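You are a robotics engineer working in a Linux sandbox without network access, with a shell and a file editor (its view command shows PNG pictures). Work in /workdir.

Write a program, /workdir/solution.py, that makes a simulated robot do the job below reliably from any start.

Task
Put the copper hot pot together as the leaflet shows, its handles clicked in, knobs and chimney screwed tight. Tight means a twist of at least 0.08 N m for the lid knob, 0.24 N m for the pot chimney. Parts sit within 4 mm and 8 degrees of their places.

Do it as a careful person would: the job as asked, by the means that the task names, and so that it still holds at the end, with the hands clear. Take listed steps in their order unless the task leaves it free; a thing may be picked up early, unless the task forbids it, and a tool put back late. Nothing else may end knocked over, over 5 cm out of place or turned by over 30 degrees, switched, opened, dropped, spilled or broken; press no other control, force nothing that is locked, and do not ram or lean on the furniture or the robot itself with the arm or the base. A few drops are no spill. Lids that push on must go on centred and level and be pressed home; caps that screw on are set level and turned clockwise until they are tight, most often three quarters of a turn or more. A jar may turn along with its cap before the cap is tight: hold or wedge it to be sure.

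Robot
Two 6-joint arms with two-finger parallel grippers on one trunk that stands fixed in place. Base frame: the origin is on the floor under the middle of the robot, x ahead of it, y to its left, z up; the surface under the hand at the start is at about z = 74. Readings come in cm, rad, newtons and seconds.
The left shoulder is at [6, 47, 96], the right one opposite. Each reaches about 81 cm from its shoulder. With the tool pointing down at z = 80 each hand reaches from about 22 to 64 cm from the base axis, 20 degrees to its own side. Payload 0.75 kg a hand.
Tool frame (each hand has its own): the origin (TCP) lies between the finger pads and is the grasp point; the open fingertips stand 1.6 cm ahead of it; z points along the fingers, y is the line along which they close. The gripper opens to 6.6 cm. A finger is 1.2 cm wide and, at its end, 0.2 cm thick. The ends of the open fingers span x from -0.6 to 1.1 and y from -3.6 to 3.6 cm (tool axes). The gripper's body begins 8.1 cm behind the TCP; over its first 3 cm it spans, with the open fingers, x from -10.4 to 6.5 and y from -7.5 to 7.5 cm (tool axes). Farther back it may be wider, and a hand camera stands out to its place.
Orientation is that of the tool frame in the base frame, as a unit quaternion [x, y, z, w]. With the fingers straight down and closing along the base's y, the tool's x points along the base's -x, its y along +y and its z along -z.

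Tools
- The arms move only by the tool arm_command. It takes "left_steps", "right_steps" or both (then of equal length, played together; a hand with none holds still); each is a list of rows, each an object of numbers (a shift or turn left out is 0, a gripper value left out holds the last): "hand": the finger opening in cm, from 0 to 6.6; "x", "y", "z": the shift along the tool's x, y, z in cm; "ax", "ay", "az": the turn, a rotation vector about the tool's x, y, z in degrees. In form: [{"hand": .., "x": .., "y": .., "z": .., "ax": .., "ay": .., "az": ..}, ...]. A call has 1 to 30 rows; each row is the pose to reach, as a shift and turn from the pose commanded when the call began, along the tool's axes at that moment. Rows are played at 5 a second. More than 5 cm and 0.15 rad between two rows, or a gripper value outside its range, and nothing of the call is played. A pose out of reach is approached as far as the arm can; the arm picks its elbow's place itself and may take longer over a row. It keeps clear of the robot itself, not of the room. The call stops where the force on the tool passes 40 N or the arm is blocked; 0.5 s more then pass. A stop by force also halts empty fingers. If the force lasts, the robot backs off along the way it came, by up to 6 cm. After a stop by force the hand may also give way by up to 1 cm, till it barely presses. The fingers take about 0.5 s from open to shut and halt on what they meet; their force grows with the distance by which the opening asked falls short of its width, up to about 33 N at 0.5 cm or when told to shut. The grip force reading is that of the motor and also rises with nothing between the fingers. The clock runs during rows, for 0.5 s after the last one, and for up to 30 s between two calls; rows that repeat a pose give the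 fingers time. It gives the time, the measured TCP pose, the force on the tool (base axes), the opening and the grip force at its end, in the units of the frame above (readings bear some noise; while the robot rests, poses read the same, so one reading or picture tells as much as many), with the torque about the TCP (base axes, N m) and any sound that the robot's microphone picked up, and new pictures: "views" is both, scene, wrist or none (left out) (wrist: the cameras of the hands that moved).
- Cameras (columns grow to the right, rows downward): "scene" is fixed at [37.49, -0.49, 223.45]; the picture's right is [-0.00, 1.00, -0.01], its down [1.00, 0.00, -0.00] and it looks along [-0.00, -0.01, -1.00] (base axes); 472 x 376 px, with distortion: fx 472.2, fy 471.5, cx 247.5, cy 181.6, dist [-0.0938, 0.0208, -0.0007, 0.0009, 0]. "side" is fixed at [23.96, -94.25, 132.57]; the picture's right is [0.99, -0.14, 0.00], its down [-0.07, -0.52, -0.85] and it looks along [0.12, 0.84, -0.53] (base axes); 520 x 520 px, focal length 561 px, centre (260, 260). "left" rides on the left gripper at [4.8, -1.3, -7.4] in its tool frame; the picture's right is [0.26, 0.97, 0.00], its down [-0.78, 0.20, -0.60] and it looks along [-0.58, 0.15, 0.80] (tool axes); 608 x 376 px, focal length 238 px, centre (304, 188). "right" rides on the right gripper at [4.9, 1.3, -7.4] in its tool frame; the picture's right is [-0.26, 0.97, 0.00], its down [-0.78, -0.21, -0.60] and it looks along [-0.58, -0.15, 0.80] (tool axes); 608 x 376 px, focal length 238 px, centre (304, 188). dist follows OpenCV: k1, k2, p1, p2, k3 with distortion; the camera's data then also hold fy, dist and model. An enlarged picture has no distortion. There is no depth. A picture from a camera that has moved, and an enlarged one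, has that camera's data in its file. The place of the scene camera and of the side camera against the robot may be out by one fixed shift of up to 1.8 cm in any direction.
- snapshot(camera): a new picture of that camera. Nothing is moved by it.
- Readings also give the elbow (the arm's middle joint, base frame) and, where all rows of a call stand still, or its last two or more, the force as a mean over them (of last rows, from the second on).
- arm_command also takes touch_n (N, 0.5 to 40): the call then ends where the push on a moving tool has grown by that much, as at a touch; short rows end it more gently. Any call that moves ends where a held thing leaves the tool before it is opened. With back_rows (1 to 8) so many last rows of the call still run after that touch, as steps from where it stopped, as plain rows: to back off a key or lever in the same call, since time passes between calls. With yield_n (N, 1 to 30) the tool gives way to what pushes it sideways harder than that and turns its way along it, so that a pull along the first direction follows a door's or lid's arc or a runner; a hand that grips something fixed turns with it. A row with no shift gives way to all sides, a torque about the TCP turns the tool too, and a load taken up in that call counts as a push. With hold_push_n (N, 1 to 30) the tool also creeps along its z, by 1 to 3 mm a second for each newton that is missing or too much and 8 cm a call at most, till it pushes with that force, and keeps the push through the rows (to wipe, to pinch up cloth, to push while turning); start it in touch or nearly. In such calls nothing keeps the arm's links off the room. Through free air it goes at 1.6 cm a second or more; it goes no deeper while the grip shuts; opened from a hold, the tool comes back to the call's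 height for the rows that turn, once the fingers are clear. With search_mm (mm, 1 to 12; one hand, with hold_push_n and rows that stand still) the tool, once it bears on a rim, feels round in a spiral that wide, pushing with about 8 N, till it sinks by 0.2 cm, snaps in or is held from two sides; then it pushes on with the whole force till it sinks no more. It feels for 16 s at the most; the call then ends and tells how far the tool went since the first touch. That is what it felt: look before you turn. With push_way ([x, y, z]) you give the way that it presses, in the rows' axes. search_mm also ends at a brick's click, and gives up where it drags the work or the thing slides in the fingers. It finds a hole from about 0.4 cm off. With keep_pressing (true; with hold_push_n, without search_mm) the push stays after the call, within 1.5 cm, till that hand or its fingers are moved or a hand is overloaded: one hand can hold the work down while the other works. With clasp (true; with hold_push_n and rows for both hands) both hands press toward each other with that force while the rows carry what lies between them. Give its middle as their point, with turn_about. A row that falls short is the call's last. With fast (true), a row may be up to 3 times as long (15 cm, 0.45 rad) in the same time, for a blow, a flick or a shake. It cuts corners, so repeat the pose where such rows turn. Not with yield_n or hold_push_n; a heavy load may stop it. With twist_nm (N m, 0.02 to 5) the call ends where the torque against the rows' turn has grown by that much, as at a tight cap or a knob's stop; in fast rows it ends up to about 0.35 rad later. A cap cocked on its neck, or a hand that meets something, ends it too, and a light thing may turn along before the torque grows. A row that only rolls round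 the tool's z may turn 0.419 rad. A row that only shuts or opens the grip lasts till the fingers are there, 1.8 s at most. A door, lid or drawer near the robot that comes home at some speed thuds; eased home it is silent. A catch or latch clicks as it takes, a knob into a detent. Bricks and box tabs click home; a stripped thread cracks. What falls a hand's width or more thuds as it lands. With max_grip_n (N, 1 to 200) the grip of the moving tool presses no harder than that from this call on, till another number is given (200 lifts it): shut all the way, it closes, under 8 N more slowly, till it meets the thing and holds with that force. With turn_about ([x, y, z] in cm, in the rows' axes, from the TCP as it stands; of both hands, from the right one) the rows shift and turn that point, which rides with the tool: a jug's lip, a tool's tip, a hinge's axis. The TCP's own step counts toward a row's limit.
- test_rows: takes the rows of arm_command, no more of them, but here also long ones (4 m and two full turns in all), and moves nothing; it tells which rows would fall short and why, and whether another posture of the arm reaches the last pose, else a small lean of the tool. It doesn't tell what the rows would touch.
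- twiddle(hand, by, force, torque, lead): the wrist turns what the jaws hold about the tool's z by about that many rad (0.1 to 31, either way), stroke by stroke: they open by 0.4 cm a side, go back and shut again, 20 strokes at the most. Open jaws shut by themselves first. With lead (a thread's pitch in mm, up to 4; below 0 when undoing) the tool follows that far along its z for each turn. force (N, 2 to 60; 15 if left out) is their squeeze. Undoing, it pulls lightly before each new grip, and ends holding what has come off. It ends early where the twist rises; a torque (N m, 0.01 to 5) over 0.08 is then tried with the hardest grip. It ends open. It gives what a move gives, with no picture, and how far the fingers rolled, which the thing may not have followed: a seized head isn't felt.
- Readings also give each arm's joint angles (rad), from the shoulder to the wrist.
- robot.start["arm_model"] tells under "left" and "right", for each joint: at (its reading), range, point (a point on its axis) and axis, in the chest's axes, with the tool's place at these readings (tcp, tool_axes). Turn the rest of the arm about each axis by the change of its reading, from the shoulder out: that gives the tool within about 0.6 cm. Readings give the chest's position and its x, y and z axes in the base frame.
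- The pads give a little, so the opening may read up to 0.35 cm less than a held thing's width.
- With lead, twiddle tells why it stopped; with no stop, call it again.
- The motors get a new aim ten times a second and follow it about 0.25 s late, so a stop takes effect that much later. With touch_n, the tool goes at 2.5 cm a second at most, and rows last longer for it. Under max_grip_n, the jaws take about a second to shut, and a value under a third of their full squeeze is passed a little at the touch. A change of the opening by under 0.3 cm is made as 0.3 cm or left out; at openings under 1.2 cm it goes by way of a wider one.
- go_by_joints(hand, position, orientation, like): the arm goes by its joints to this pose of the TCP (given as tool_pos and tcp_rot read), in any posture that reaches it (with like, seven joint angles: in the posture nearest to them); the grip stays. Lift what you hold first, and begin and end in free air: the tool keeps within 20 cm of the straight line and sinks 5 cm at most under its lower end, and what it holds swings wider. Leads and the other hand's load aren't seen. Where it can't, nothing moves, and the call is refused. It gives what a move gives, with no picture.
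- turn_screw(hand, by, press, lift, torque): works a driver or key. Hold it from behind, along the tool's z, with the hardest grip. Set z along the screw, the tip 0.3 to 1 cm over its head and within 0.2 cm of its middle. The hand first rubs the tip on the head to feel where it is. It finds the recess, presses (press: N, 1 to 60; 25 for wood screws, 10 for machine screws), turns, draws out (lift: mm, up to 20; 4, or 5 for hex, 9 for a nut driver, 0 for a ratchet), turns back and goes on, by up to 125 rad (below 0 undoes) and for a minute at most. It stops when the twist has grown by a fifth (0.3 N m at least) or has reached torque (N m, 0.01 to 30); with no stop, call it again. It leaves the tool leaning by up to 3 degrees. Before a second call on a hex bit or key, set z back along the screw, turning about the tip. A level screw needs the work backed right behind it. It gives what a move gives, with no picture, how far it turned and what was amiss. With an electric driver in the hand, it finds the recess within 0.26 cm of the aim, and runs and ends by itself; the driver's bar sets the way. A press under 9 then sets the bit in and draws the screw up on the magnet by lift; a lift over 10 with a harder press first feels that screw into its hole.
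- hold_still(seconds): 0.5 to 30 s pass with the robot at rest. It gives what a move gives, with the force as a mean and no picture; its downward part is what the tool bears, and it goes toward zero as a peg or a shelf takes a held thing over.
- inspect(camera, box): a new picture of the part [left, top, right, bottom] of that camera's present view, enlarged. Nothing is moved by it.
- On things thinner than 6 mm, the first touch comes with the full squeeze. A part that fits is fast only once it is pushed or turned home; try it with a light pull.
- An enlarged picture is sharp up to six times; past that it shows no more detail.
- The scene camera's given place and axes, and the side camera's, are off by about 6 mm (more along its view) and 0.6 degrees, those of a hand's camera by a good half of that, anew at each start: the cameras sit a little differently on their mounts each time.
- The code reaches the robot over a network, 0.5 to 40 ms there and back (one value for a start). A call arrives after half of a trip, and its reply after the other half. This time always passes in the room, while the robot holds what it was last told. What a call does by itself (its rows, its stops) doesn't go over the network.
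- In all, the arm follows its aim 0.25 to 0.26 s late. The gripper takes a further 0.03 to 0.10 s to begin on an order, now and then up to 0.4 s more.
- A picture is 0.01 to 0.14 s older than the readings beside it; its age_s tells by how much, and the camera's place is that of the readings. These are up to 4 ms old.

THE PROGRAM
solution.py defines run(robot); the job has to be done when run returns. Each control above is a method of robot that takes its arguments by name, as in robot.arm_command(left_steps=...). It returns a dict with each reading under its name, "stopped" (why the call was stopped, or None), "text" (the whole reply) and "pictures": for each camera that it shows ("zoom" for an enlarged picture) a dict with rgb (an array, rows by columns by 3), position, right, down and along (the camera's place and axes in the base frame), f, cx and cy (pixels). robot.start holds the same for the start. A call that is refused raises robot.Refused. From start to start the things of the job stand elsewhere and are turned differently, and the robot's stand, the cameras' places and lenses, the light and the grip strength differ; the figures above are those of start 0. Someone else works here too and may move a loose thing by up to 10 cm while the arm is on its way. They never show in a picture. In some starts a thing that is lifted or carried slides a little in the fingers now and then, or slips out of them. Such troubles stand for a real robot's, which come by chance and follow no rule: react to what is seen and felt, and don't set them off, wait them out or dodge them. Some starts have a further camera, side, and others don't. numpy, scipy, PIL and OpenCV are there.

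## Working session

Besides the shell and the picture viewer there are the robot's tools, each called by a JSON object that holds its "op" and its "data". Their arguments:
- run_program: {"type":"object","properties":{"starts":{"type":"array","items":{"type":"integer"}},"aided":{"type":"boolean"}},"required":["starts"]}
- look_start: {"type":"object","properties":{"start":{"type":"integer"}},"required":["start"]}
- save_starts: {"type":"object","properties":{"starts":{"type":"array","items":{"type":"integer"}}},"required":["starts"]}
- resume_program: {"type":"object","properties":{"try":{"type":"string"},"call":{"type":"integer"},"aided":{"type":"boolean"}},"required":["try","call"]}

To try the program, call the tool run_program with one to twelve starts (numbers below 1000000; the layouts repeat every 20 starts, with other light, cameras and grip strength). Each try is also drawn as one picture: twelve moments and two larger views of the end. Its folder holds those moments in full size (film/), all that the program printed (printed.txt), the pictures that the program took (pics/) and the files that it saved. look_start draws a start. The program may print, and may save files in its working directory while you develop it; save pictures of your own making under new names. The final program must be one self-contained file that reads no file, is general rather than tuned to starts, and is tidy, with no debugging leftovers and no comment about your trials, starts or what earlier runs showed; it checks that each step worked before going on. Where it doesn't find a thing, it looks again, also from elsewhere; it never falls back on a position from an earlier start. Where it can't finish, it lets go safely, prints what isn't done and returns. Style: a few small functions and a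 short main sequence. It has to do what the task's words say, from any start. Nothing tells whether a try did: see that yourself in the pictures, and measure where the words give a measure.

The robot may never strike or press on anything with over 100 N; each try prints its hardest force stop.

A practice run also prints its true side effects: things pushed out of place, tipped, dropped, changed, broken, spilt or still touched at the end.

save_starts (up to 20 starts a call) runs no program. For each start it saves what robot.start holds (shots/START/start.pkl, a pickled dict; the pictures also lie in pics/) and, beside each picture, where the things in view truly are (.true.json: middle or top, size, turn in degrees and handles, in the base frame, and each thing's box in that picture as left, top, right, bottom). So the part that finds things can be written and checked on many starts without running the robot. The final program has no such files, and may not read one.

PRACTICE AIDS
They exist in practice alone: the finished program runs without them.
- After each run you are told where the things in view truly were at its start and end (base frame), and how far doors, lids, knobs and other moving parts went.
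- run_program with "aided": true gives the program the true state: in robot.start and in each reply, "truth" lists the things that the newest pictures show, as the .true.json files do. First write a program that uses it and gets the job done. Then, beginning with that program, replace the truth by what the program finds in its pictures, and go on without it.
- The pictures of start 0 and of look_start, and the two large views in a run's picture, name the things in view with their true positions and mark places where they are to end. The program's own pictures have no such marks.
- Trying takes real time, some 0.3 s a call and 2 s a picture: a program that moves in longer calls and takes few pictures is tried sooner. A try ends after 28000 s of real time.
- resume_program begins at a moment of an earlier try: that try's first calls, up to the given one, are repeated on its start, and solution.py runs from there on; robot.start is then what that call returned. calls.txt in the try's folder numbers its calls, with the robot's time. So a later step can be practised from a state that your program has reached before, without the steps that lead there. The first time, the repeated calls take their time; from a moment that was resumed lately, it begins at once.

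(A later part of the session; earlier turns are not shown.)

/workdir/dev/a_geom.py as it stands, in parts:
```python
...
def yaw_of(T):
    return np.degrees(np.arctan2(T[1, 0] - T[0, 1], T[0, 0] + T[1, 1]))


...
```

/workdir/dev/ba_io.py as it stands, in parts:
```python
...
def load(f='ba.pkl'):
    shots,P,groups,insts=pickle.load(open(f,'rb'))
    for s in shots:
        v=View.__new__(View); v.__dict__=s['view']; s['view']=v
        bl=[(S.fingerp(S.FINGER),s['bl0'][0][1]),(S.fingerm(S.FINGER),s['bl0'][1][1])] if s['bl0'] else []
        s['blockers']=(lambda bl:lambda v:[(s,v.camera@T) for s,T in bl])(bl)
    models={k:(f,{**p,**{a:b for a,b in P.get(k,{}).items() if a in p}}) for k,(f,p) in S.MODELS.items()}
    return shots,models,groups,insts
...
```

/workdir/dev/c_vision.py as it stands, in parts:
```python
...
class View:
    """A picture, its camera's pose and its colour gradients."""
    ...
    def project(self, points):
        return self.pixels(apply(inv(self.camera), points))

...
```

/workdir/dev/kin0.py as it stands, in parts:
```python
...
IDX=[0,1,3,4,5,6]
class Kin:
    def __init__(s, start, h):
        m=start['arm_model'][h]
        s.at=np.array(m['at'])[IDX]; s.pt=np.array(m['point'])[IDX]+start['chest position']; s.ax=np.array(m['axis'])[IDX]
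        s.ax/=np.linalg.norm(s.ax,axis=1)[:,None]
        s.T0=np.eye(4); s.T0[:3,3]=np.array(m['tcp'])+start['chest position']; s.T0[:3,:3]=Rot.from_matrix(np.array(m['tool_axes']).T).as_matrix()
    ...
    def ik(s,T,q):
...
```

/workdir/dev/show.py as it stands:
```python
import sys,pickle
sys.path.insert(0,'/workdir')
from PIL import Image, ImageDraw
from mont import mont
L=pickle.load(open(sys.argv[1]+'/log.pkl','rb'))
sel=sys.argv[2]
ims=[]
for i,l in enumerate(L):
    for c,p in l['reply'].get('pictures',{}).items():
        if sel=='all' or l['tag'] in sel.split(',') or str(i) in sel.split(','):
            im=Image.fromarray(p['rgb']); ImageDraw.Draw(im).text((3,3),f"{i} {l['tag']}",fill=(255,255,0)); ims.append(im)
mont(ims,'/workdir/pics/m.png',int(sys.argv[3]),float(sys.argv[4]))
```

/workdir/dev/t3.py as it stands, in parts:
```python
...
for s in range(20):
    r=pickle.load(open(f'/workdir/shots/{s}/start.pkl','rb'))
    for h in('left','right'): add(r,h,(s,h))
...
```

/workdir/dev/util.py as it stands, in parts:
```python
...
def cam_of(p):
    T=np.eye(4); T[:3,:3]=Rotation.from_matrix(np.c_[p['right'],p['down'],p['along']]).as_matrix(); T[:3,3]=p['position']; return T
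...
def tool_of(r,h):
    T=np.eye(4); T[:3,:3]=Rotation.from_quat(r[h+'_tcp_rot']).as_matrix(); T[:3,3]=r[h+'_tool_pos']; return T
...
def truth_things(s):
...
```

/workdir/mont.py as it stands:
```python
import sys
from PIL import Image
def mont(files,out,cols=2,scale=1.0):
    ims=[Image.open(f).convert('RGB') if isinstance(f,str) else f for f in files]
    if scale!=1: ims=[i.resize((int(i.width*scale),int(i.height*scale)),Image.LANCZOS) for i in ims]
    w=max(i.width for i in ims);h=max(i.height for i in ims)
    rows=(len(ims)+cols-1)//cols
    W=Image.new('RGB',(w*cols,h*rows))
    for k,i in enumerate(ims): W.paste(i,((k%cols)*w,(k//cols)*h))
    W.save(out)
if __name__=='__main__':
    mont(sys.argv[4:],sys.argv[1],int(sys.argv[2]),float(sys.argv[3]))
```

View /workdir/start0/pics/000_scene.png

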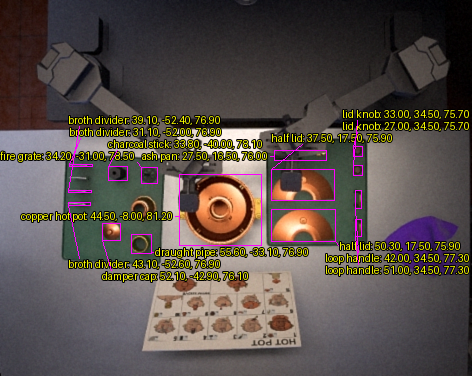

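View /workdir/start0/pics/000_side.png

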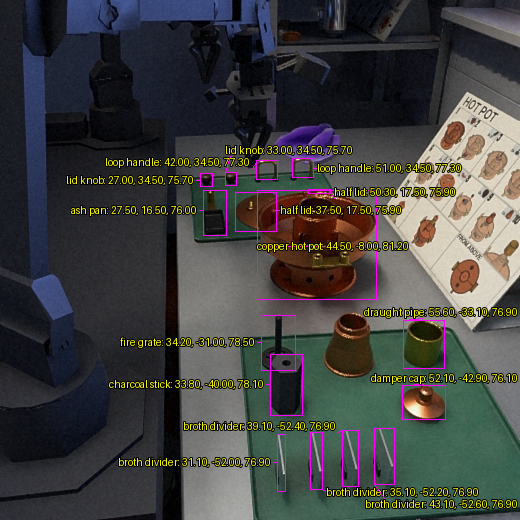

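```bash
cd /workdir && python3 - <<'E'
import pickle
for r in ('003_start0','004_start0'):
    L=pickle.load(open(f'runs/{r}/log.pkl','rb'))
    print(r,[(i,l['tag'],list(l['reply'].get('pictures',{}))) for i,l in enumerate(L) if l['reply'].get('pictures')])
import sys; sys.path.insert(0,'dev')
from util import *
for s in range(20):
    print(s,' '.join(f"{n[:4]}({T[0,3]:.0f},{T[1,3]:.0f},{yaw_of(T):.0f})" for n,T in truth_things(s)))
E
```

```text
003_start0 [(2, 's', ['scene']), (3, 's', ['side']), (4, 'pot', ['zoom']), (5, 'pan', ['zoom']), (6, 'lid', ['zoom']), (7, 'knob', ['zoom']), (8, 'handle', ['zoom']), (9, 'grate', ['zoom']), (10, 'div', ['zoom']), (11, 'chim', ['zoom']), (12, 'pot', ['zoom']), (13, 'grate', ['zoom']), (14, 'chim', ['zoom']), (15, 'pan', ['zoom']), (16, 'handle', ['zoom']), (26, 'gripper', ['zoom']), (27, 'gripper', ['zoom']), (29, 'gripper', ['zoom']), (30, 'gripper', ['zoom']), (31, '', ['right'])]
004_start0 [(5, 'full', ['right']), (6, 'door', ['zoom']), (7, 'pot', ['zoom']), (11, 'full', ['right']), (12, 'door', ['zoom']), (13, 'pot', ['zoom']), (17, 'full', ['right']), (18, 'pot', ['zoom']), (19, 'slot', ['zoom']), (20, 'slot', ['zoom']), (21, 'sock', ['zoom']), (25, 'full', ['right']), (26, 'pot', ['zoom']), (27, 'tube', ['zoom']), (31, 'full', ['right']), (32, 'pot', ['zoom']), (33, 'sock', ['zoom']), (37, 'full', ['right']), (38, 'div', ['zoom']), (42, 'full', ['right']), (43, 'grate', ['zoom']), (44, 'coal', ['zoom']), (48, 'full', ['right']), (49, 'cap', ['zoom']), (50, 'pipe', ['zoom']), (51, 'chim', ['zoom']), (55, 'full', ['right']), (56, 'chim', ['zoom']), (57, 'pipe', ['zoom']), (63, 'full', ['left']), (64, 'pan', ['zoom']), (65, 'post', ['zoom']), (66, 'stud', ['zoom']), (70, 'full', ['left']), (71, 'knob', ['zoom']), (75, 'full',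 ['left']), (76, 'handle', ['zoom']), (77, 'handle', ['zoom']), (81, 'full', ['left']), (82, 'lid', ['zoom']), (83, 'stud', ['zoom']), (87, 'full', ['left']), (88, 'pan', ['zoom'])]
0 pan(28,16,-180) divi(31,-52,-93) divi(35,-52,-93) divi(39,-52,-93) divi(43,-53,-93) char(34,-40,-93) pot(44,-8,-90) cap(52,-43,-93) pipe(56,-33,-93) grat(34,-31,-93) lid(43,18,-90) lid(55,18,-90) knob(27,34,-90) knob(33,34,-90) hand(42,34,0) hand(51,34,0)
1 pan(33,18,178) divi(32,-48,-105) divi(36,-49,-105) divi(40,-50,-105) divi(44,-51,-105) char(38,-37,-105) pot(50,-8,-90) cap(55,-44,-105) pipe(60,-35,-105) grat(40,-28,-105) lid(48,18,-92) lid(61,18,-92) knob(33,36,-92) knob(39,35,-92) hand(48,35,-2) hand(57,35,-2)
2 pan(28,12,180) divi(33,-54,-87) divi(37,-54,-87) divi(41,-54,-87) divi(45,-54,-87) char(34,-42,-87) pot(44,-13,-90) cap(53,-43,-87) pipe(55,-33,-87) grat(34,-33,-87) lid(43,13,-90) lid(55,13,-90) knob(27,30,-90) knob(33,30,-90) hand(42,30,0) hand(51,30,0)
3 pan(32,22,-180) divi(32,-46,-100) divi(36,-46,-100) divi(40,-47,-100) divi(44,-48,-100) char(36,-34,-100) pot(50,-3,-90) cap(54,-39,-100) pipe(59,-30,-100) grat(38,-25,-100) lid(47,22,-90) lid(60,22,-90) knob(32,40,-90) knob(38,40,-90) hand(47,40,0) hand(56,40,0)
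4 pan(27,23,-13) divi(31,-47,-94) divi(35,-48,-94) divi(39,-48,-94) divi(43,-48,-94) char(34,-35,-94) pot(44,-3,-90) cap(52,-38,-94) pipe(56,-29,-94) grat(34,-26,-94) lid(42,23,-92) lid(55,23,-92) knob(27,41,-92) knob(33,41,-92) hand(42,40,-2) hand(51,40,-2)
5 pan(28,26,180) divi(31,-42,-82) divi(35,-42,-82) divi(38,-41,-82) divi(42,-41,-82) char(31,-30,-82) pot(46,2,-90) cap(50,-30,-82) pipe(51,-19,-82) grat(30,-21,-82) lid(43,28,-90) lid(55,28,-90) knob(27,44,-90) knob(33,44,-90) hand(42,44,0) hand(51,44,0)
6 pan(30,22,179) divi(31,-44,-92) divi(35,-44,-92) divi(39,-44,-92) divi(43,-44,-92) char(33,-32,-92) pot(44,-3,-90) cap(52,-35,-92) pipe(55,-25,-92) grat(34,-23,-92) lid(45,23,-91) lid(57,23,-91) knob(29,40,-91) knob(35,40,-91) hand(44,40,-1) hand(53,40,-1)
7 pan(32,26,180) divi(36,-40,-92) divi(40,-41,-92) divi(44,-41,-92) divi(48,-41,-92) char(38,-28,-92) pot(46,0,-180) cap(56,-31,-92) pipe(60,-21,-92) grat(38,-20,-92) lid(48,28,-90) lid(60,28,-90) knob(32,44,-90) knob(38,44,-90) hand(47,44,0) hand(56,44,0)
8 pan(33,27,179) divi(33,-42,-88) divi(37,-42,-88) divi(41,-42,-88) divi(45,-42,-88) char(35,-30,-88) pot(40,2,-5) cap(53,-31,-88) pipe(56,-21,-88) grat(34,-21,-88) lid(48,28,-91) lid(61,27,-91) knob(32,45,-91) knob(38,45,-91) hand(48,44,-1) hand(56,44,-1)
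9 pan(28,26,180) divi(27,-39,-98) divi(30,-39,-98) divi(34,-40,-98) divi(38,-40,-98) char(30,-27,-98) pot(44,2,-90) cap(48,-32,-98) pipe(53,-22,-98) grat(32,-18,-98) lid(43,28,-90) lid(55,28,-90) knob(27,44,-90) knob(33,44,-90) hand(42,44,0) hand(51,44,0)
10 pan(32,26,-180) divi(36,-43,-90) divi(40,-43,-90) divi(44,-43,-90) divi(48,-43,-90) char(38,-31,-90) pot(53,2,-172) cap(56,-33,-90) pipe(59,-23,-90) grat(38,-22,-90) lid(47,28,-90) lid(60,28,-90) knob(32,44,-90) knob(38,44,-90) hand(47,44,0) hand(56,44,0)
11 pan(32,17,-177) divi(34,-48,-100) divi(38,-49,-100) divi(42,-50,-100) divi(46,-50,-100) char(38,-37,-100) pot(50,-8,-90) cap(56,-42,-100) pipe(61,-33,-100) grat(40,-28,-100) lid(47,19,-87) lid(60,19,-87) knob(31,35,-87) knob(37,35,-87) hand(46,36,3) hand(55,36,3)
12 pan(28,22,180) divi(28,-43,-102) divi(31,-44,-102) divi(35,-45,-102) divi(39,-46,-102) char(32,-32,-102) pot(44,-3,-90) cap(50,-38,-102) pipe(55,-28,-102) grat(34,-23,-102) lid(43,22,-90) lid(55,22,-90) knob(27,40,-90) knob(33,40,-90) hand(42,40,0) hand(51,40,0)
13 pan(28,27,179) divi(28,-40,-90) divi(32,-40,-90) divi(36,-40,-90) divi(40,-40,-90) char(30,-28,-90) pot(48,2,3) cap(48,-30,-90) pipe(51,-20,-90) grat(30,-19,-90) lid(43,27,-91) lid(56,27,-91) knob(28,45,-91) knob(34,45,-91) hand(43,44,-1) hand(52,44,-1)
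14 pan(32,26,180) divi(38,-40,-85) divi(42,-40,-85) divi(46,-40,-85) divi(50,-40,-85) char(39,-28,-85) pot(46,2,-174) cap(58,-29,-85) pipe(60,-18,-85) grat(38,-19,-85) lid(48,28,-90) lid(60,28,-90) knob(32,44,-90) knob(38,44,-90) hand(47,44,0) hand(56,44,0)
15 pan(32,26,180) divi(38,-41,-88) divi(42,-41,-88) divi(46,-41,-88) divi(50,-41,-88) char(39,-29,-88) pot(50,2,-90) cap(58,-30,-88) pipe(61,-20,-88) grat(39,-20,-88) lid(48,28,-90) lid(60,28,-90) knob(32,44,-90) knob(38,44,-90) hand(47,44,0) hand(56,44,0)
16 pan(36,20,5) divi(38,-44,-87) divi(42,-44,-87) divi(46,-44,-87) divi(50,-44,-87) char(39,-32,-87) pot(54,-3,-90) cap(58,-33,-87) pipe(60,-23,-87) grat(39,-23,-87) lid(51,23,-89) lid(64,24,-89) knob(35,40,-89) knob(41,40,-89) hand(50,40,1) hand(59,40,1)
17 pan(32,23,179) divi(33,-47,-92) divi(37,-47,-92) divi(41,-47,-92) divi(45,-47,-92) char(35,-34,-92) pot(50,-3,-90) cap(54,-37,-92) pipe(57,-27,-92) grat(36,-26,-92) lid(47,24,-91) lid(60,23,-91) knob(32,41,-91) knob(38,41,-91) hand(47,40,-1) hand(56,40,-1)
18 pan(31,27,-179) divi(32,-38,-106) divi(36,-39,-106) divi(40,-40,-106) divi(44,-41,-106) char(38,-27,-106) pot(50,2,-90) cap(55,-34,-106) pipe(60,-25,-106) grat(40,-18,-106) lid(46,28,-89) lid(59,28,-89) knob(31,45,-89) knob(37,45,-89) hand(46,45,1) hand(55,45,1)
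19 pan(32,26,-178) divi(31,-41,-91) divi(35,-41,-91) divi(39,-41,-91) divi(43,-41,-91) char(33,-29,-91) pot(44,1,-3) cap(52,-31,-91) pipe(55,-21,-91) grat(34,-20,-91) lid(46,27,-88) lid(59,28,-88) knob(30,44,-88) knob(36,44,-88) hand(45,44,2) hand(54,45,2)
```

```bash
cd /workdir && python3 dev/show.py runs/004_start0 6,12,13,19,21,27,38,43,44,49,50,51 3 0.9 && cp pics/m.png pics/m1.png && python3 dev/show.py runs/004_start0 56,57,64,65,66,71,76,77,82,83,88,18 3 0.9 && cp pics/m.png pics/m2.png; ls runs/002_start1/pics | head -30
```

```text
000_left.json
000_left.png
000_right.json
000_right.png
000_scene.json
000_scene.png
000_side.json
000_side.png
001_zoom.json
001_zoom.png
002_zoom.json
002_zoom.png
003_zoom.json
003_zoom.png
004_zoom.json
004_zoom.png
005_zoom.json
005_zoom.png
006_zoom.json
006_zoom.png
007_zoom.json
007_zoom.png
```

View /workdir/pics/m1.png

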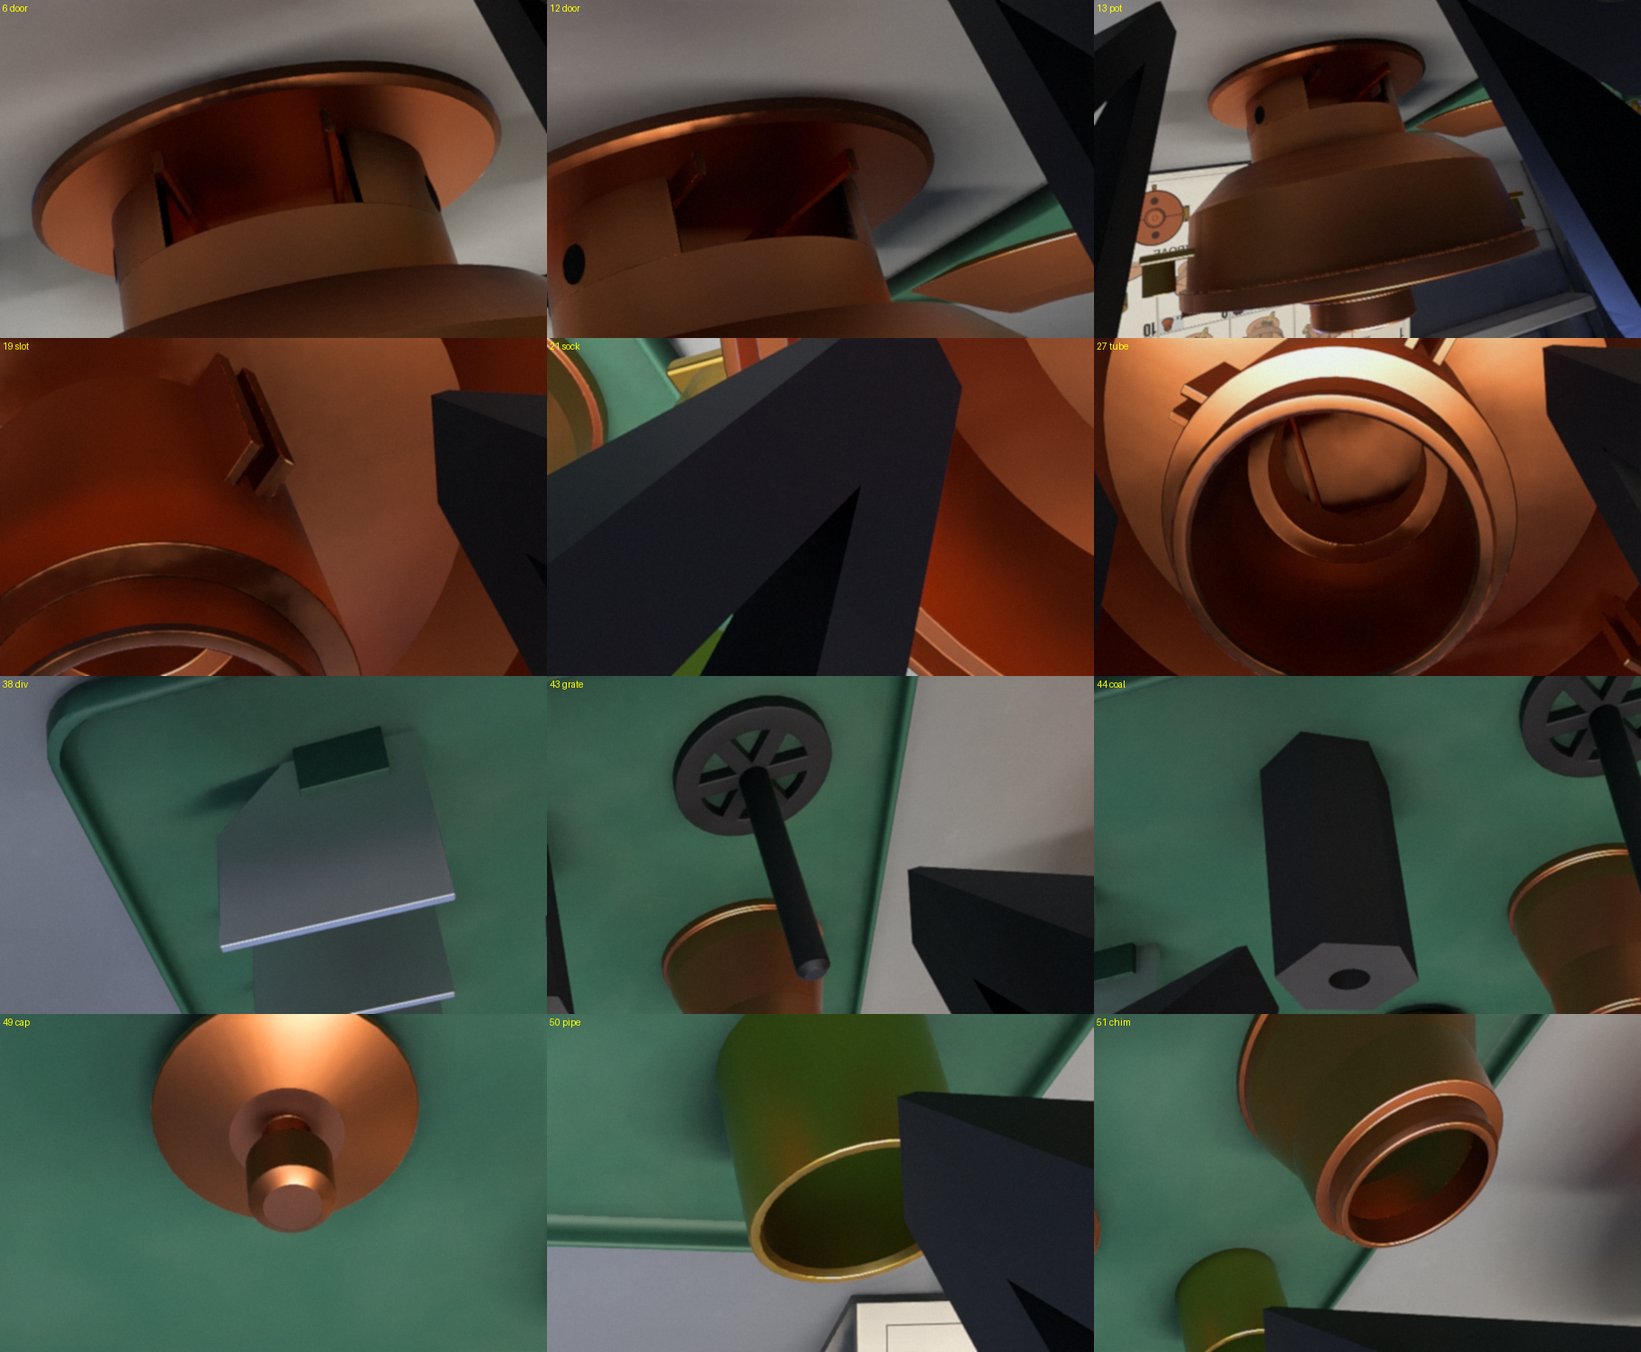

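View /workdir/pics/m2.png

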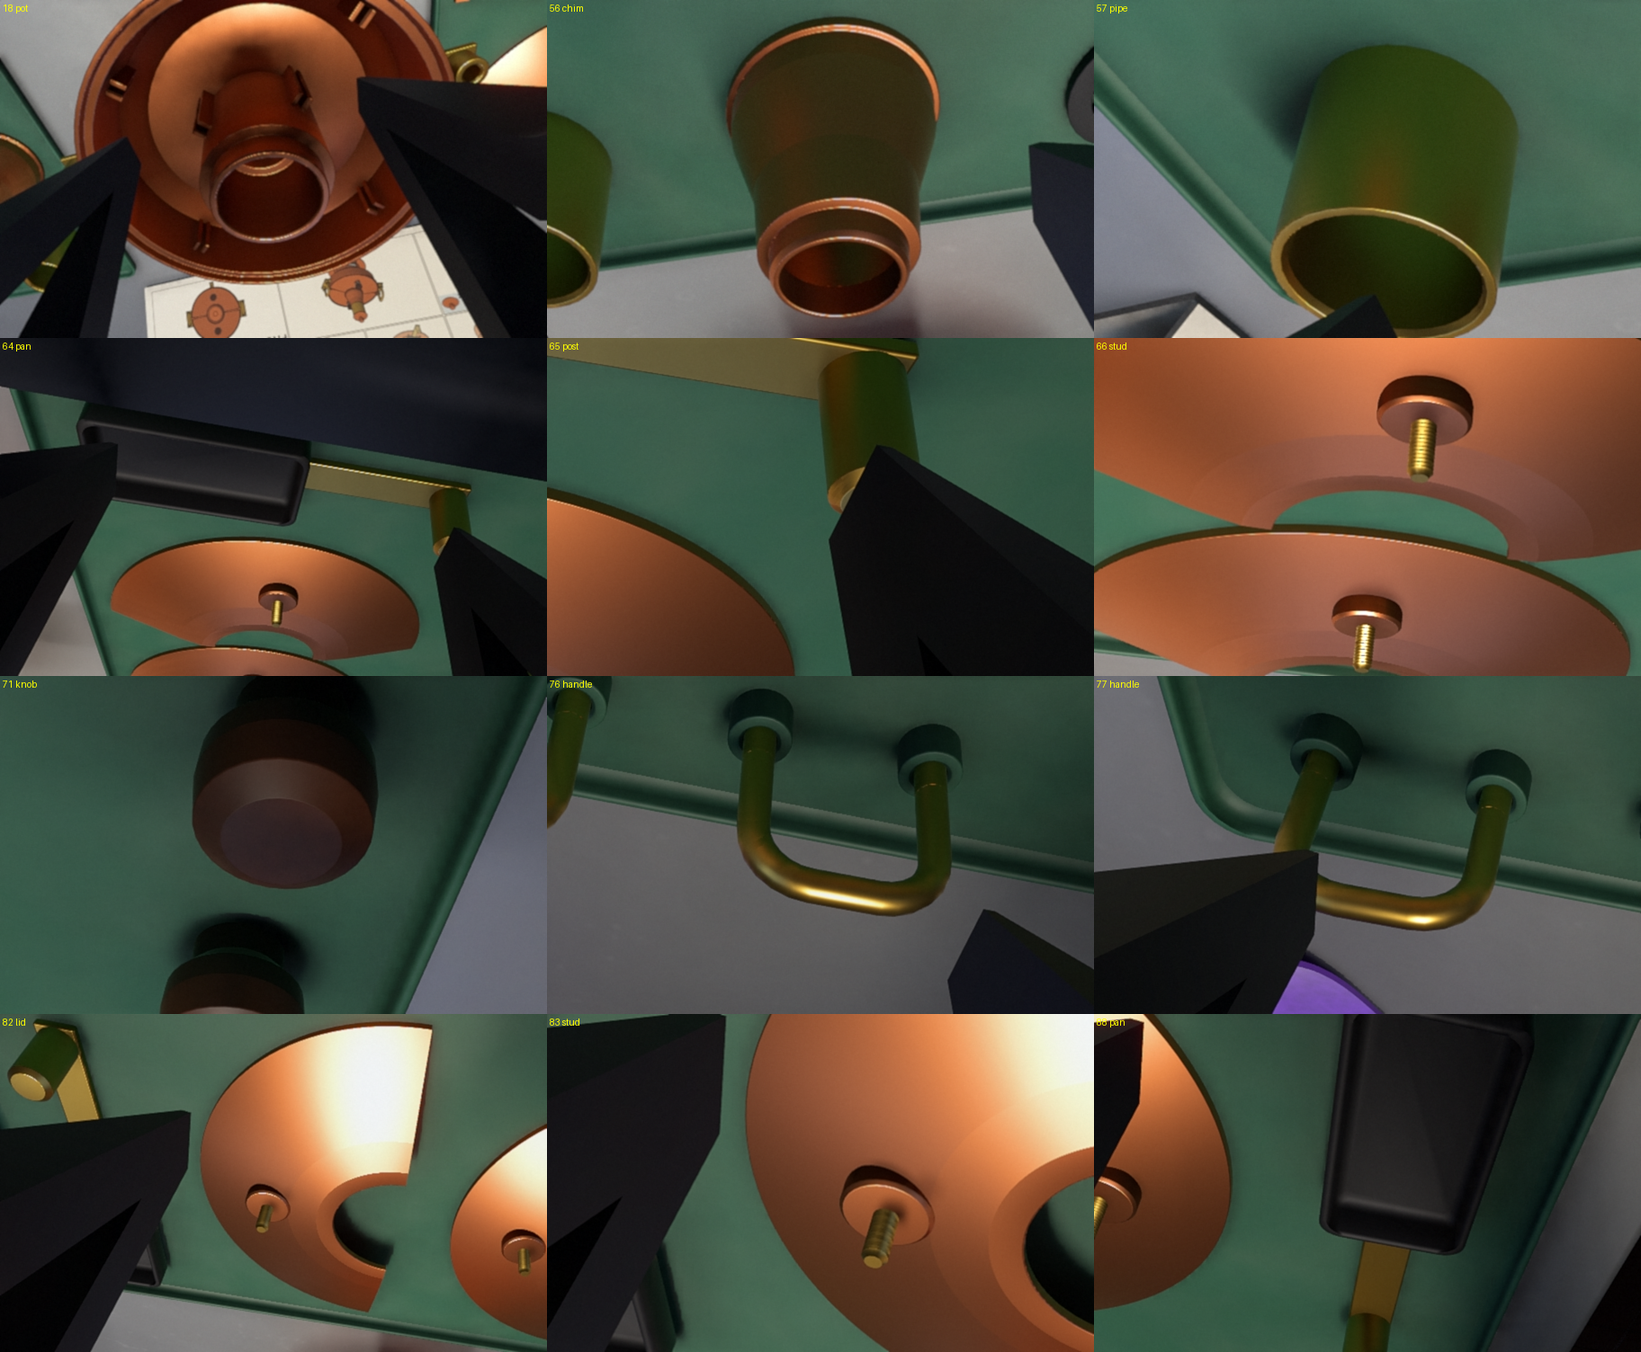

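```bash
cd /workdir && cat solution.py && python3 - <<'E'
import pickle,sys
sys.path.insert(0,'dev')
from util import *
from kin0 import *
st=pickle.load(open('shots/0/start.pkl','rb'))
K=Kin(st,'right')
L=pickle.load(open('runs/005_start0/log.pkl','rb'))
for i,l in enumerate(L[:64]):
    r=l['reply']
    if 'right_tool_pos' not in r: continue
    q=np.array(r['right_joint angles'])[IDX]; qr=K.ik(tool_of(r,'right'),q); qc=K.ik(l['cmd']['right'],q)
    print(i,l['name'][:4],l['tag'],'%.1f'%r['t'],'q',np.round(qr*1000).astype(int),'err',np.round((qr-qc)*1000,1),'F',r['right_ft_force'])
E
```

```text
import time, pickle, os, sys
import numpy as np
from PIL import Image
from scipy.spatial.transform import Rotation as Rot
np.set_printoptions(precision=2, suppress=True, linewidth=160)
DOWN = np.diag([-1., 1., -1.])
def pose(R, p):
    T = np.eye(4); T[:3,:3] = R; T[:3,3] = p; return T
def rot(v): return Rot.from_rotvec(np.radians(v)).as_matrix()
def down(p, yaw=0, pitch=0):
    return pose(rot([0,0,yaw]) @ rot([0,-pitch,0]) @ DOWN, p)
inv = np.linalg.inv
LOG = []
class Bot:
    def __init__(s, robot):
        s.r = robot; s.last = robot.start
        s.cmd = {h: s.read(h) for h in ('left','right')}
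    def read(s, h):
        return pose(Rot.from_quat(s.last[h+'_tcp_rot']).as_matrix(), s.last[h+'_tool_pos'])
    def call(s, name, tag='', **k):
        t0 = time.time()
        r = getattr(s.r, name)(**k)
        if 'left_tool_pos' in r: s.last = r
        LOG.append(dict(name=name, tag=tag, args=k, reply=r, cmd={h: T.copy() for h, T in s.cmd.items()}, dt=time.time()-t0))
        return r
    def joints(s, h, T):
        s.cmd[h] = T
        return s.call('go_by_joints', hand=h, position=list(T[:3,3]), orientation=list(Rot.from_matrix(T[:3,:3]).as_quat()))
    def move(s, h, T, step=3., ang=7., hand=None, tag='', rest=0, **k):
        while True:
            D = inv(s.cmd[h]) @ T
            v = Rot.from_matrix(D[:3,:3]).as_rotvec(degrees=True); p = D[:3,3]
            n = max(1, int(np.ceil(max(np.linalg.norm(p)/step, np.linalg.norm(v)/ang))))
            m = min(n, 30-rest)
            rows = [dict(zip(('x','y','z','ax','ay','az'), map(float, np.r_[p, v]*(i+1)/n))) for i in range(m)]
            rows += [dict(rows[-1]) for _ in range(rest)]
            if hand is not None:
                for r in rows: r['hand'] = hand
            s.cmd[h] = s.cmd[h] @ pose(rot(v*m/n), p*m/n)
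            r = s.call('arm_command', tag=tag, **{h+'_steps': rows}, **k)
            if r['stopped']: print('stopped', tag, r['stopped'])
            if m == n or r['stopped']: return r
    def zoom(s, cam, P, size, tag=''):
        c = s.camera(cam)
        d = np.array(P) - c['position']
        x, y, z = d @ c['right'], d @ c['down'], d @ c['along']
        x, y = x/z, y/z
        if 'dist' in c:
            r2 = x*x+y*y; k = 1+c['dist'][0]*r2+c['dist'][1]*r2*r2; x, y = x*k, y*k
        u, v = c['cx']+c['f']*x, c['cy']+c['f']*y
        H, W = c['rgb'].shape[:2]
        hh = min(H/2, max(H/12, c['f']*size/2/z)); hw = hh*W/H
        u = np.clip(u, hw, W-hw); v = np.clip(v, hh, H-hh)
        r = s.call('inspect', tag=tag, camera=cam, box=[int(round(a)) for a in (u-hw, v-hh, u+hw, v+hh)])
        return r['pictures']['zoom']
    def camera(s, cam):
        c = dict(s.r.start['pictures'][cam])
        if cam in ('left','right'):
            T0 = pose(Rot.from_quat(s.r.start[cam+'_tcp_rot']).as_matrix(), s.r.start[cam+'_tool_pos'])
            C = s.read(cam) @ inv(T0) @ pose(np.c_[c['right'], c['down'], c['along']], c['position'])
            c.update(right=C[:3,0], down=C[:3,1], along=C[:3,2], position=C[:3,3])
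        return c
    def snap(s, cam, tag=''):
        return s.call('snapshot', tag=tag, camera=cam)['pictures'][cam]
    def aim(s, h, P, dist, az, el):
        """tool pose whose camera looks at P from dist, azimuth az (direction of view), el below the horizon"""
        T = down([0,0,0], az + (-15 if h=='left' else 15), 53.5-el)
        c = s.r.start['pictures'][h]
        T0 = pose(Rot.from_quat(s.r.start[h+'_tcp_rot']).as_matrix(), s.r.start[h+'_tool_pos'])
        M = inv(T0) @ pose(np.c_[c['right'], c['down'], c['along']], c['position'])
        C = T @ M
        d = C[:3,2]*np.cos(.42) - C[:3,1]*np.sin(.42)
        T[:3,3] = np.array(P) - d*dist - C[:3,3]
        return T
def dump():
    pickle.dump(LOG, open('log.pkl','wb'))
def run(robot):
    b = Bot(robot)
    pot=[t for t in robot.start['truth'] if t['name']=='copper hot pot'][0] if isinstance(robot.start['truth'],list) else None
    if pot is None: print(str(robot.start['truth'])[:300]); 
    c=np.array(pot['centre']); c[2]=0
    LOG.append(dict(name='start',tag='',args={},reply=robot.start,cmd=dict(b.cmd),dt=0))
    try:
        b.joints('left', down([25,40,100],0))
        b.joints('right', down([30,-20,100],0))
        P=c+[-4,-2,96]
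        h='right'
        b.move(h,down(P+[0,0,3]),tag='big',views='wrist')
        b.move(h,down(P),tag='big',views='wrist')
        for k in range(2): b.call('hold_still',tag='hold',seconds=1); b.snap(h,'hold')
        for ax,n in((2,6),(0,5),(1,5)):
            for sg in (-1,1,-1)[:2+(ax>0)]:
                for i in range(n):
                    P=P.copy(); P[ax]+=sg*.3
                    b.move(h,down(P),tag='xyz'[ax]+'+-'[sg<0],views='wrist')
        for yaw in (45,90,45,0,-45,-90,0):
            b.move(h,down(P,yaw),tag='yaw',rest=2,views='wrist')
        b.move(h,down([28,-8,100]),tag='away')
        for g in (6.6,4,2,.6,0):
            b.move(h,b.cmd[h],hand=g,rest=4,tag='gap',views='wrist')
        b.zoom(h,b.read(h)[:3,3],5,'tips')
    finally:
        dump()
0 star  0.0 q [ 895  238 1424    0 1491  890] err [0. 0. 0. 0. 0. 0.] F [-1.6, 0.5, -0.4]
1 go_b  1.9 q [ 895  237 1426    0 1486  891] err [ 0.3 -1.1  2.8 -0.3 -4.6  0.3] F [3.9, 4.1, 4.2]
2 go_b  3.0 q [ 849   59 1743    0 1375  846] err [ 5.3 34.2 -0.6 -0.7  0.4  3.4] F [8.7, 10.1, 2.1]
3 arm_ big 4.5 q [ 818  539 1046    2 1572  817] err [ -1.6  -2.6  28.8   1.9 -10.7  -1.7] F [-11.3, -12.6, -4.7]
4 arm_ big 5.2 q [ 818  553 1100    2 1499  818] err [-1.2  6.5 -9.6  1.7 13.  -1.3] F [0.3, 1.1, 3.9]
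5 hold hold 6.8 q [ 818  552 1108    2 1491  817] err [-1.8  6.1 -1.5  1.7  5.3 -1.9] F [0.6, 1.1, 4.5]
7 hold hold 8.3 q [ 818  552 1110    2 1490  817] err [-1.9  5.9  0.3  1.7  3.6 -2. ] F [0.5, -0.1, 5.3]
9 arm_ z- 9.0 q [ 818  553 1117    2 1482  817] err [-1.9  5.2 -0.4  1.7  5.1 -2. ] F [1.5, 2.1, 4.7]
10 arm_ z- 9.8 q [ 818  553 1123    1 1474  817] err [-1.6  4.3 -2.2  0.3  6.4 -1.6] F [0.4, 0.5, 4.6]
11 arm_ z- 10.5 q [ 818  557 1126    1 1468  818] err [-1.2  6.7 -7.7  0.3  9.5 -1.2] F [0.9, 1.0, 4.8]
12 arm_ z- 11.2 q [ 818  558 1141    2 1454  816] err [-2.2  6.1 -0.6  1.7  4.4 -2.4] F [1.7, 2.6, 4.0]
13 arm_ z- 12.0 q [ 818  558 1149    2 1445  817] err [-1.9  5.   0.7  1.7  4.2 -2.1] F [1.4, 0.9, 5.5]
14 arm_ z- 12.7 q [ 818  560 1155    1 1436  817] err [-1.5  5.  -1.4  0.3  4.9 -1.5] F [1.0, 1.0, 5.0]
15 arm_ z+ 13.4 q [ 818  559 1156    2 1437  817] err [-1.9  6.4  6.9  1.8 -3.5 -2.1] F [-4.7, -4.6, 0.6]
16 arm_ z+ 14.2 q [ 818  559 1154    3 1447  817] err [-2.   7.9 12.8  2.  -2.4 -2.3] F [-9.9, -10.9, -2.9]
17 arm_ z+ 14.9 q [ 818  559 1141    3 1457  817] err [-1.9  9.2  7.6  1.9 -1.3 -2.1] F [-11.3, -12.3, -3.9]
18 arm_ z+ 15.6 q [ 818  560 1135    3 1469  817] err [-1.7 10.8  9.3  2.1  1.1 -1.9] F [-9.0, -10.1, -3.2]
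19 arm_ z+ 16.4 q [ 818  559 1128    3 1476  817] err [-1.8 11.8 10.3  2.1 -0.9 -2. ] F [-8.5, -9.7, -3.3]
20 arm_ z+ 17.1 q [ 818  561 1118    3 1487  817] err [-1.7 14.5  8.7  2.2  0.8 -1.9] F [-8.9, -10.7, -2.6]
21 arm_ z- 17.8 q [ 818  560 1120    3 1484  817] err [-1.6 12.6  1.9  2.1  6.7 -1.8] F [0.7, 0.1, 2.9]
22 arm_ z- 18.6 q [ 818  560 1122    3 1476  817] err [-1.5 11.1 -3.6  1.9  8.1 -1.7] F [3.1, 3.1, 4.3]
23 arm_ z- 19.3 q [ 818  560 1135    3 1462  817] err [-1.7 10.4  1.9  1.9  3.2 -1.9] F [4.3, 3.4, 4.7]
24 arm_ z- 20.0 q [ 818  560 1141    4 1452  815] err [-1.5  8.3  0.1  3.2  2.9 -3.9] F [2.4, 2.2, 3.7]
25 arm_ z- 20.8 q [ 818  559 1150    4 1445  815] err [-1.5  6.2  0.9  3.2  4.1 -3.9] F [2.6, 2.5, 4.4]
26 arm_ z- 21.5 q [ 818  560 1159    4 1435  815] err [-1.7  5.2  2.7  3.2  3.4 -4.2] F [2.6, 1.9, 4.0]
27 arm_ x- 22.2 q [ 821  558 1167    2 1429  818] err [-3.  11.7 -2.6  1.9  3.6 -5.2] F [3.4, 2.7, 3.9]
28 arm_ x- 22.9 q [ 825  561 1174    3 1428  822] err [-3.4 22.6 -9.5  2.3  8.1 -5.8] F [5.9, 5.0, 3.9]
29 arm_ x- 23.7 q [ 829  559 1196    2 1418  826] err [-3.8 28.4 -0.6  1.3  3.3 -6. ] F [7.5, 7.7, 2.4]
30 arm_ x- 24.4 q [ 834  561 1199    2 1419  829] err [-3.1 37.6 -9.9  1.7  9.  -7.4] F [9.8, 9.9, 1.0]
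31 arm_ x- 25.1 q [ 837  561 1212    3 1414  834] err [ -4.6  45.4 -10.1   2.3   9.9  -7. ] F [11.6, 11.1, 0.2]
32 arm_ x+ 25.9 q [ 839  560 1213    3 1414  835] err [ 1.4 36.9  4.2  2.4  4.1 -1.1] F [0.8, 1.6, -2.2]
33 arm_ x+ 26.6 q [ 834  560 1203    2 1416  833] err [ 1.4 28.8  7.1  1.8  0.9  1.1] F [-4.6, -4.4, -4.8]
34 arm_ x+ 27.3 q [ 828  559 1193    3 1420  826] err [-0.8 20.4  9.9  2.7 -0.7 -1.3] F [-6.7, -6.8, -4.2]
35 arm_ x+ 28.1 q [ 824  561 1178    3 1428  823] err [ 0.1 14.1  8.   2.4  1.9 -0.2] F [-8.8, -8.6, -3.2]
36 arm_ x+ 28.8 q [ 823  560 1168    3 1430  821] err [ 2.9  5.2 12.   2.  -1.8  2.6] F [-10.9, -10.8, -2.7]
37 arm_ y- 29.5 q [ 817  559 1171    3 1427  816] err [ 1.7 13.3  0.4  1.9  1.8  1.4] F [2.8, 4.2, 4.2]
38 arm_ y- 30.3 q [ 813  560 1182    3 1424  812] err [ 1.5 22.6 -2.7  2.1  4.1  1.1] F [5.7, 7.3, 3.5]
39 arm_ y- 31.0 q [ 809  559 1199    3 1416  808] err [ 1.7 30.1  0.   2.2  2.4  1.4] F [7.4, 8.9, 2.4]
40 arm_ y- 31.7 q [ 807  560 1210    3 1413  805] err [ 3.4 38.6 -2.6  2.3  4.9  3. ] F [9.7, 11.6, 0.3]
41 arm_ y- 32.5 q [ 802  559 1225    3 1407  800] err [ 2.6 46.1 -1.1  2.3  4.5  2.2] F [12.3, 13.5, 0.5]
42 arm_ y+ 33.2 q [ 802  559 1225    3 1408  800] err [-1.6 37.8 12.1  2.2 -0.4 -2. ] F [0.6, 0.3, -3.8]
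43 arm_ y+ 33.9 q [ 804  558 1212    3 1410  801] err [-3.  28.4 13.3  2.1 -3.5 -5.4] F [-3.8, -4.6, -5.2]
44 arm_ y+ 34.7 q [ 808  559 1198    1 1416  805] err [-3.1 21.1 13.5  0.7 -3.5 -5.2] F [-5.9, -7.7, -4.2]
45 arm_ y+ 35.4 q [ 811  558 1184    3 1421  808] err [-4.7 11.7 13.7  2.  -4.2 -7. ] F [-8.5, -10.0, -2.8]
46 arm_ y+ 36.1 q [ 817  558 1168    2 1429  813] err [-3.1  3.5 12.   1.8 -2.8 -5.3] F [-10.7, -12.1, -2.6]
47 arm_ y- 36.9 q [ 817  558 1168    2 1429  813] err [ 1.  12.1 -2.6  1.8  3.2 -1.3] F [2.6, 2.7, 2.7]
48 arm_ y- 37.6 q [ 814  561 1177    3 1428  812] err [ 2.1 23.2 -7.8  2.1  8.6  1.8] F [6.1, 6.5, 2.8]
49 arm_ y- 38.3 q [ 810  558 1196    3 1418  808] err [ 2.3 29.  -3.3  2.2  3.9  1.9] F [6.8, 8.6, 2.5]
50 arm_ y- 39.0 q [ 805  559 1210    3 1414  804] err [ 2.3 37.8 -2.4  2.3  5.7  1.9] F [10.0, 10.8, 1.2]
51 arm_ y- 39.8 q [ 803  559 1222    0 1408  802] err [ 4.1 46.  -4.9 -0.6  5.6  4.2] F [10.6, 12.5, 0.2]
52 arm_ yaw 42.1 q [ 800  557 1232    0 1403   15] err [ 1.  44.3  5.7 -0.1  0.2  2.4] F [6.4, 7.3, -2.6]
53 arm_ yaw 44.4 q [ 800  556 1232   -4 1407 -768] err [ 0.8 42.2  5.9 -3.2  3.9  4.2] F [-0.7, -1.0, -5.2]
54 arm_ yaw 46.8 q [ 800  555 1233    0 1404   11] err [ 0.8 42.1  7.  -0.2  1.  -2.3] F [6.5, 6.6, -2.5]
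55 arm_ yaw 49.1 q [ 800  553 1233    3 1406  794] err [ 0.7 40.   6.1  2.1  3.3 -3.7] F [8.6, 8.3, -1.7]
56 arm_ yaw 51.4 q [ 800  552 1229   -1 1403 1579] err [ 0.8 39.8  1.5 -1.9  1.  -4.7] F [5.0, 4.9, -3.0]
57 arm_ yaw 53.8 q [ 801  552 1228   -3 1405 2370] err [ 1.4 39.9  0.7 -3.4  3.5  0.6] F [7.1, 6.7, -1.4]
58 arm_ yaw 57.3 q [ 799  550 1230    1 1405  802] err [ 0.5 37.5  3.1  0.7  1.8  4.4] F [2.4, 2.8, -3.8]
59 arm_ away 58.8 q [1051  358 1351    1 1477 1050] err [-5.6 45.9  0.4  0.2 -2.4 -5.6] F [8.0, 12.7, 0.0]
60 arm_ gap 60.4 q [1052  357 1351    1 1478 1051] err [-4.2 45.3  0.6  0.3 -2.  -4.3] F [7.4, 11.4, -0.4]
61 arm_ gap 62.1 q [1056  354 1354   -2 1478 1054] err [-0.4 42.4  3.7 -2.3 -1.5 -2.1] F [8.0, 13.5, 0.3]
62 arm_ gap 63.6 q [1056  355 1353    3 1480 1053] err [-0.3 42.6  2.4  2.2 -0.2 -2.5] F [6.2, 12.8, 0.6]
63 arm_ gap 65.3 q [1056  352 1355   -1 1477 1054] err [-0.2 40.4  4.8 -1.3 -2.2 -2.1] F [6.4, 11.7, 0.1]
```

```bash
cd /workdir && python3 - <<'E'
import pickle,sys
sys.path.insert(0,'dev')
from util import *
ims=[]
for s in range(20):
    st=pickle.load(open(f'shots/{s}/start.pkl','rb'))
    p=st['pictures']['scene']; v=View(p,cam_of(p))
    X,Y=np.meshgrid(np.arange(5,85,1/3),np.arange(-70,70,1/3),indexing='ij')
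    uv=v.project(np.c_[X.ravel(),Y.ravel(),np.full(X.size,74.)]).reshape(*X.shape,2).astype(np.float32)
    im=cv2.remap((255*(v.rgb/255.)**.6).astype(np.uint8),uv,None,cv2.INTER_LINEAR)
    for x in (20,30): cv2.line(im,(0,(x-5)*3),(420,(x-5)*3),(0,255,255),1)
    for y in (47,-47): cv2.circle(im,((y+70)*3,3),57*3,(255,255,0),1)
    cv2.putText(im,str(s)+' '+str(np.round(st['arm_model']['left']['point'][1]))+str(st['chest position']),(2,12),0,.4,(255,255,255),1)
    ims.append(Image.fromarray(im))
mont(ims,'pics/m.png',4,1)
E
```

```text
(no output)
```

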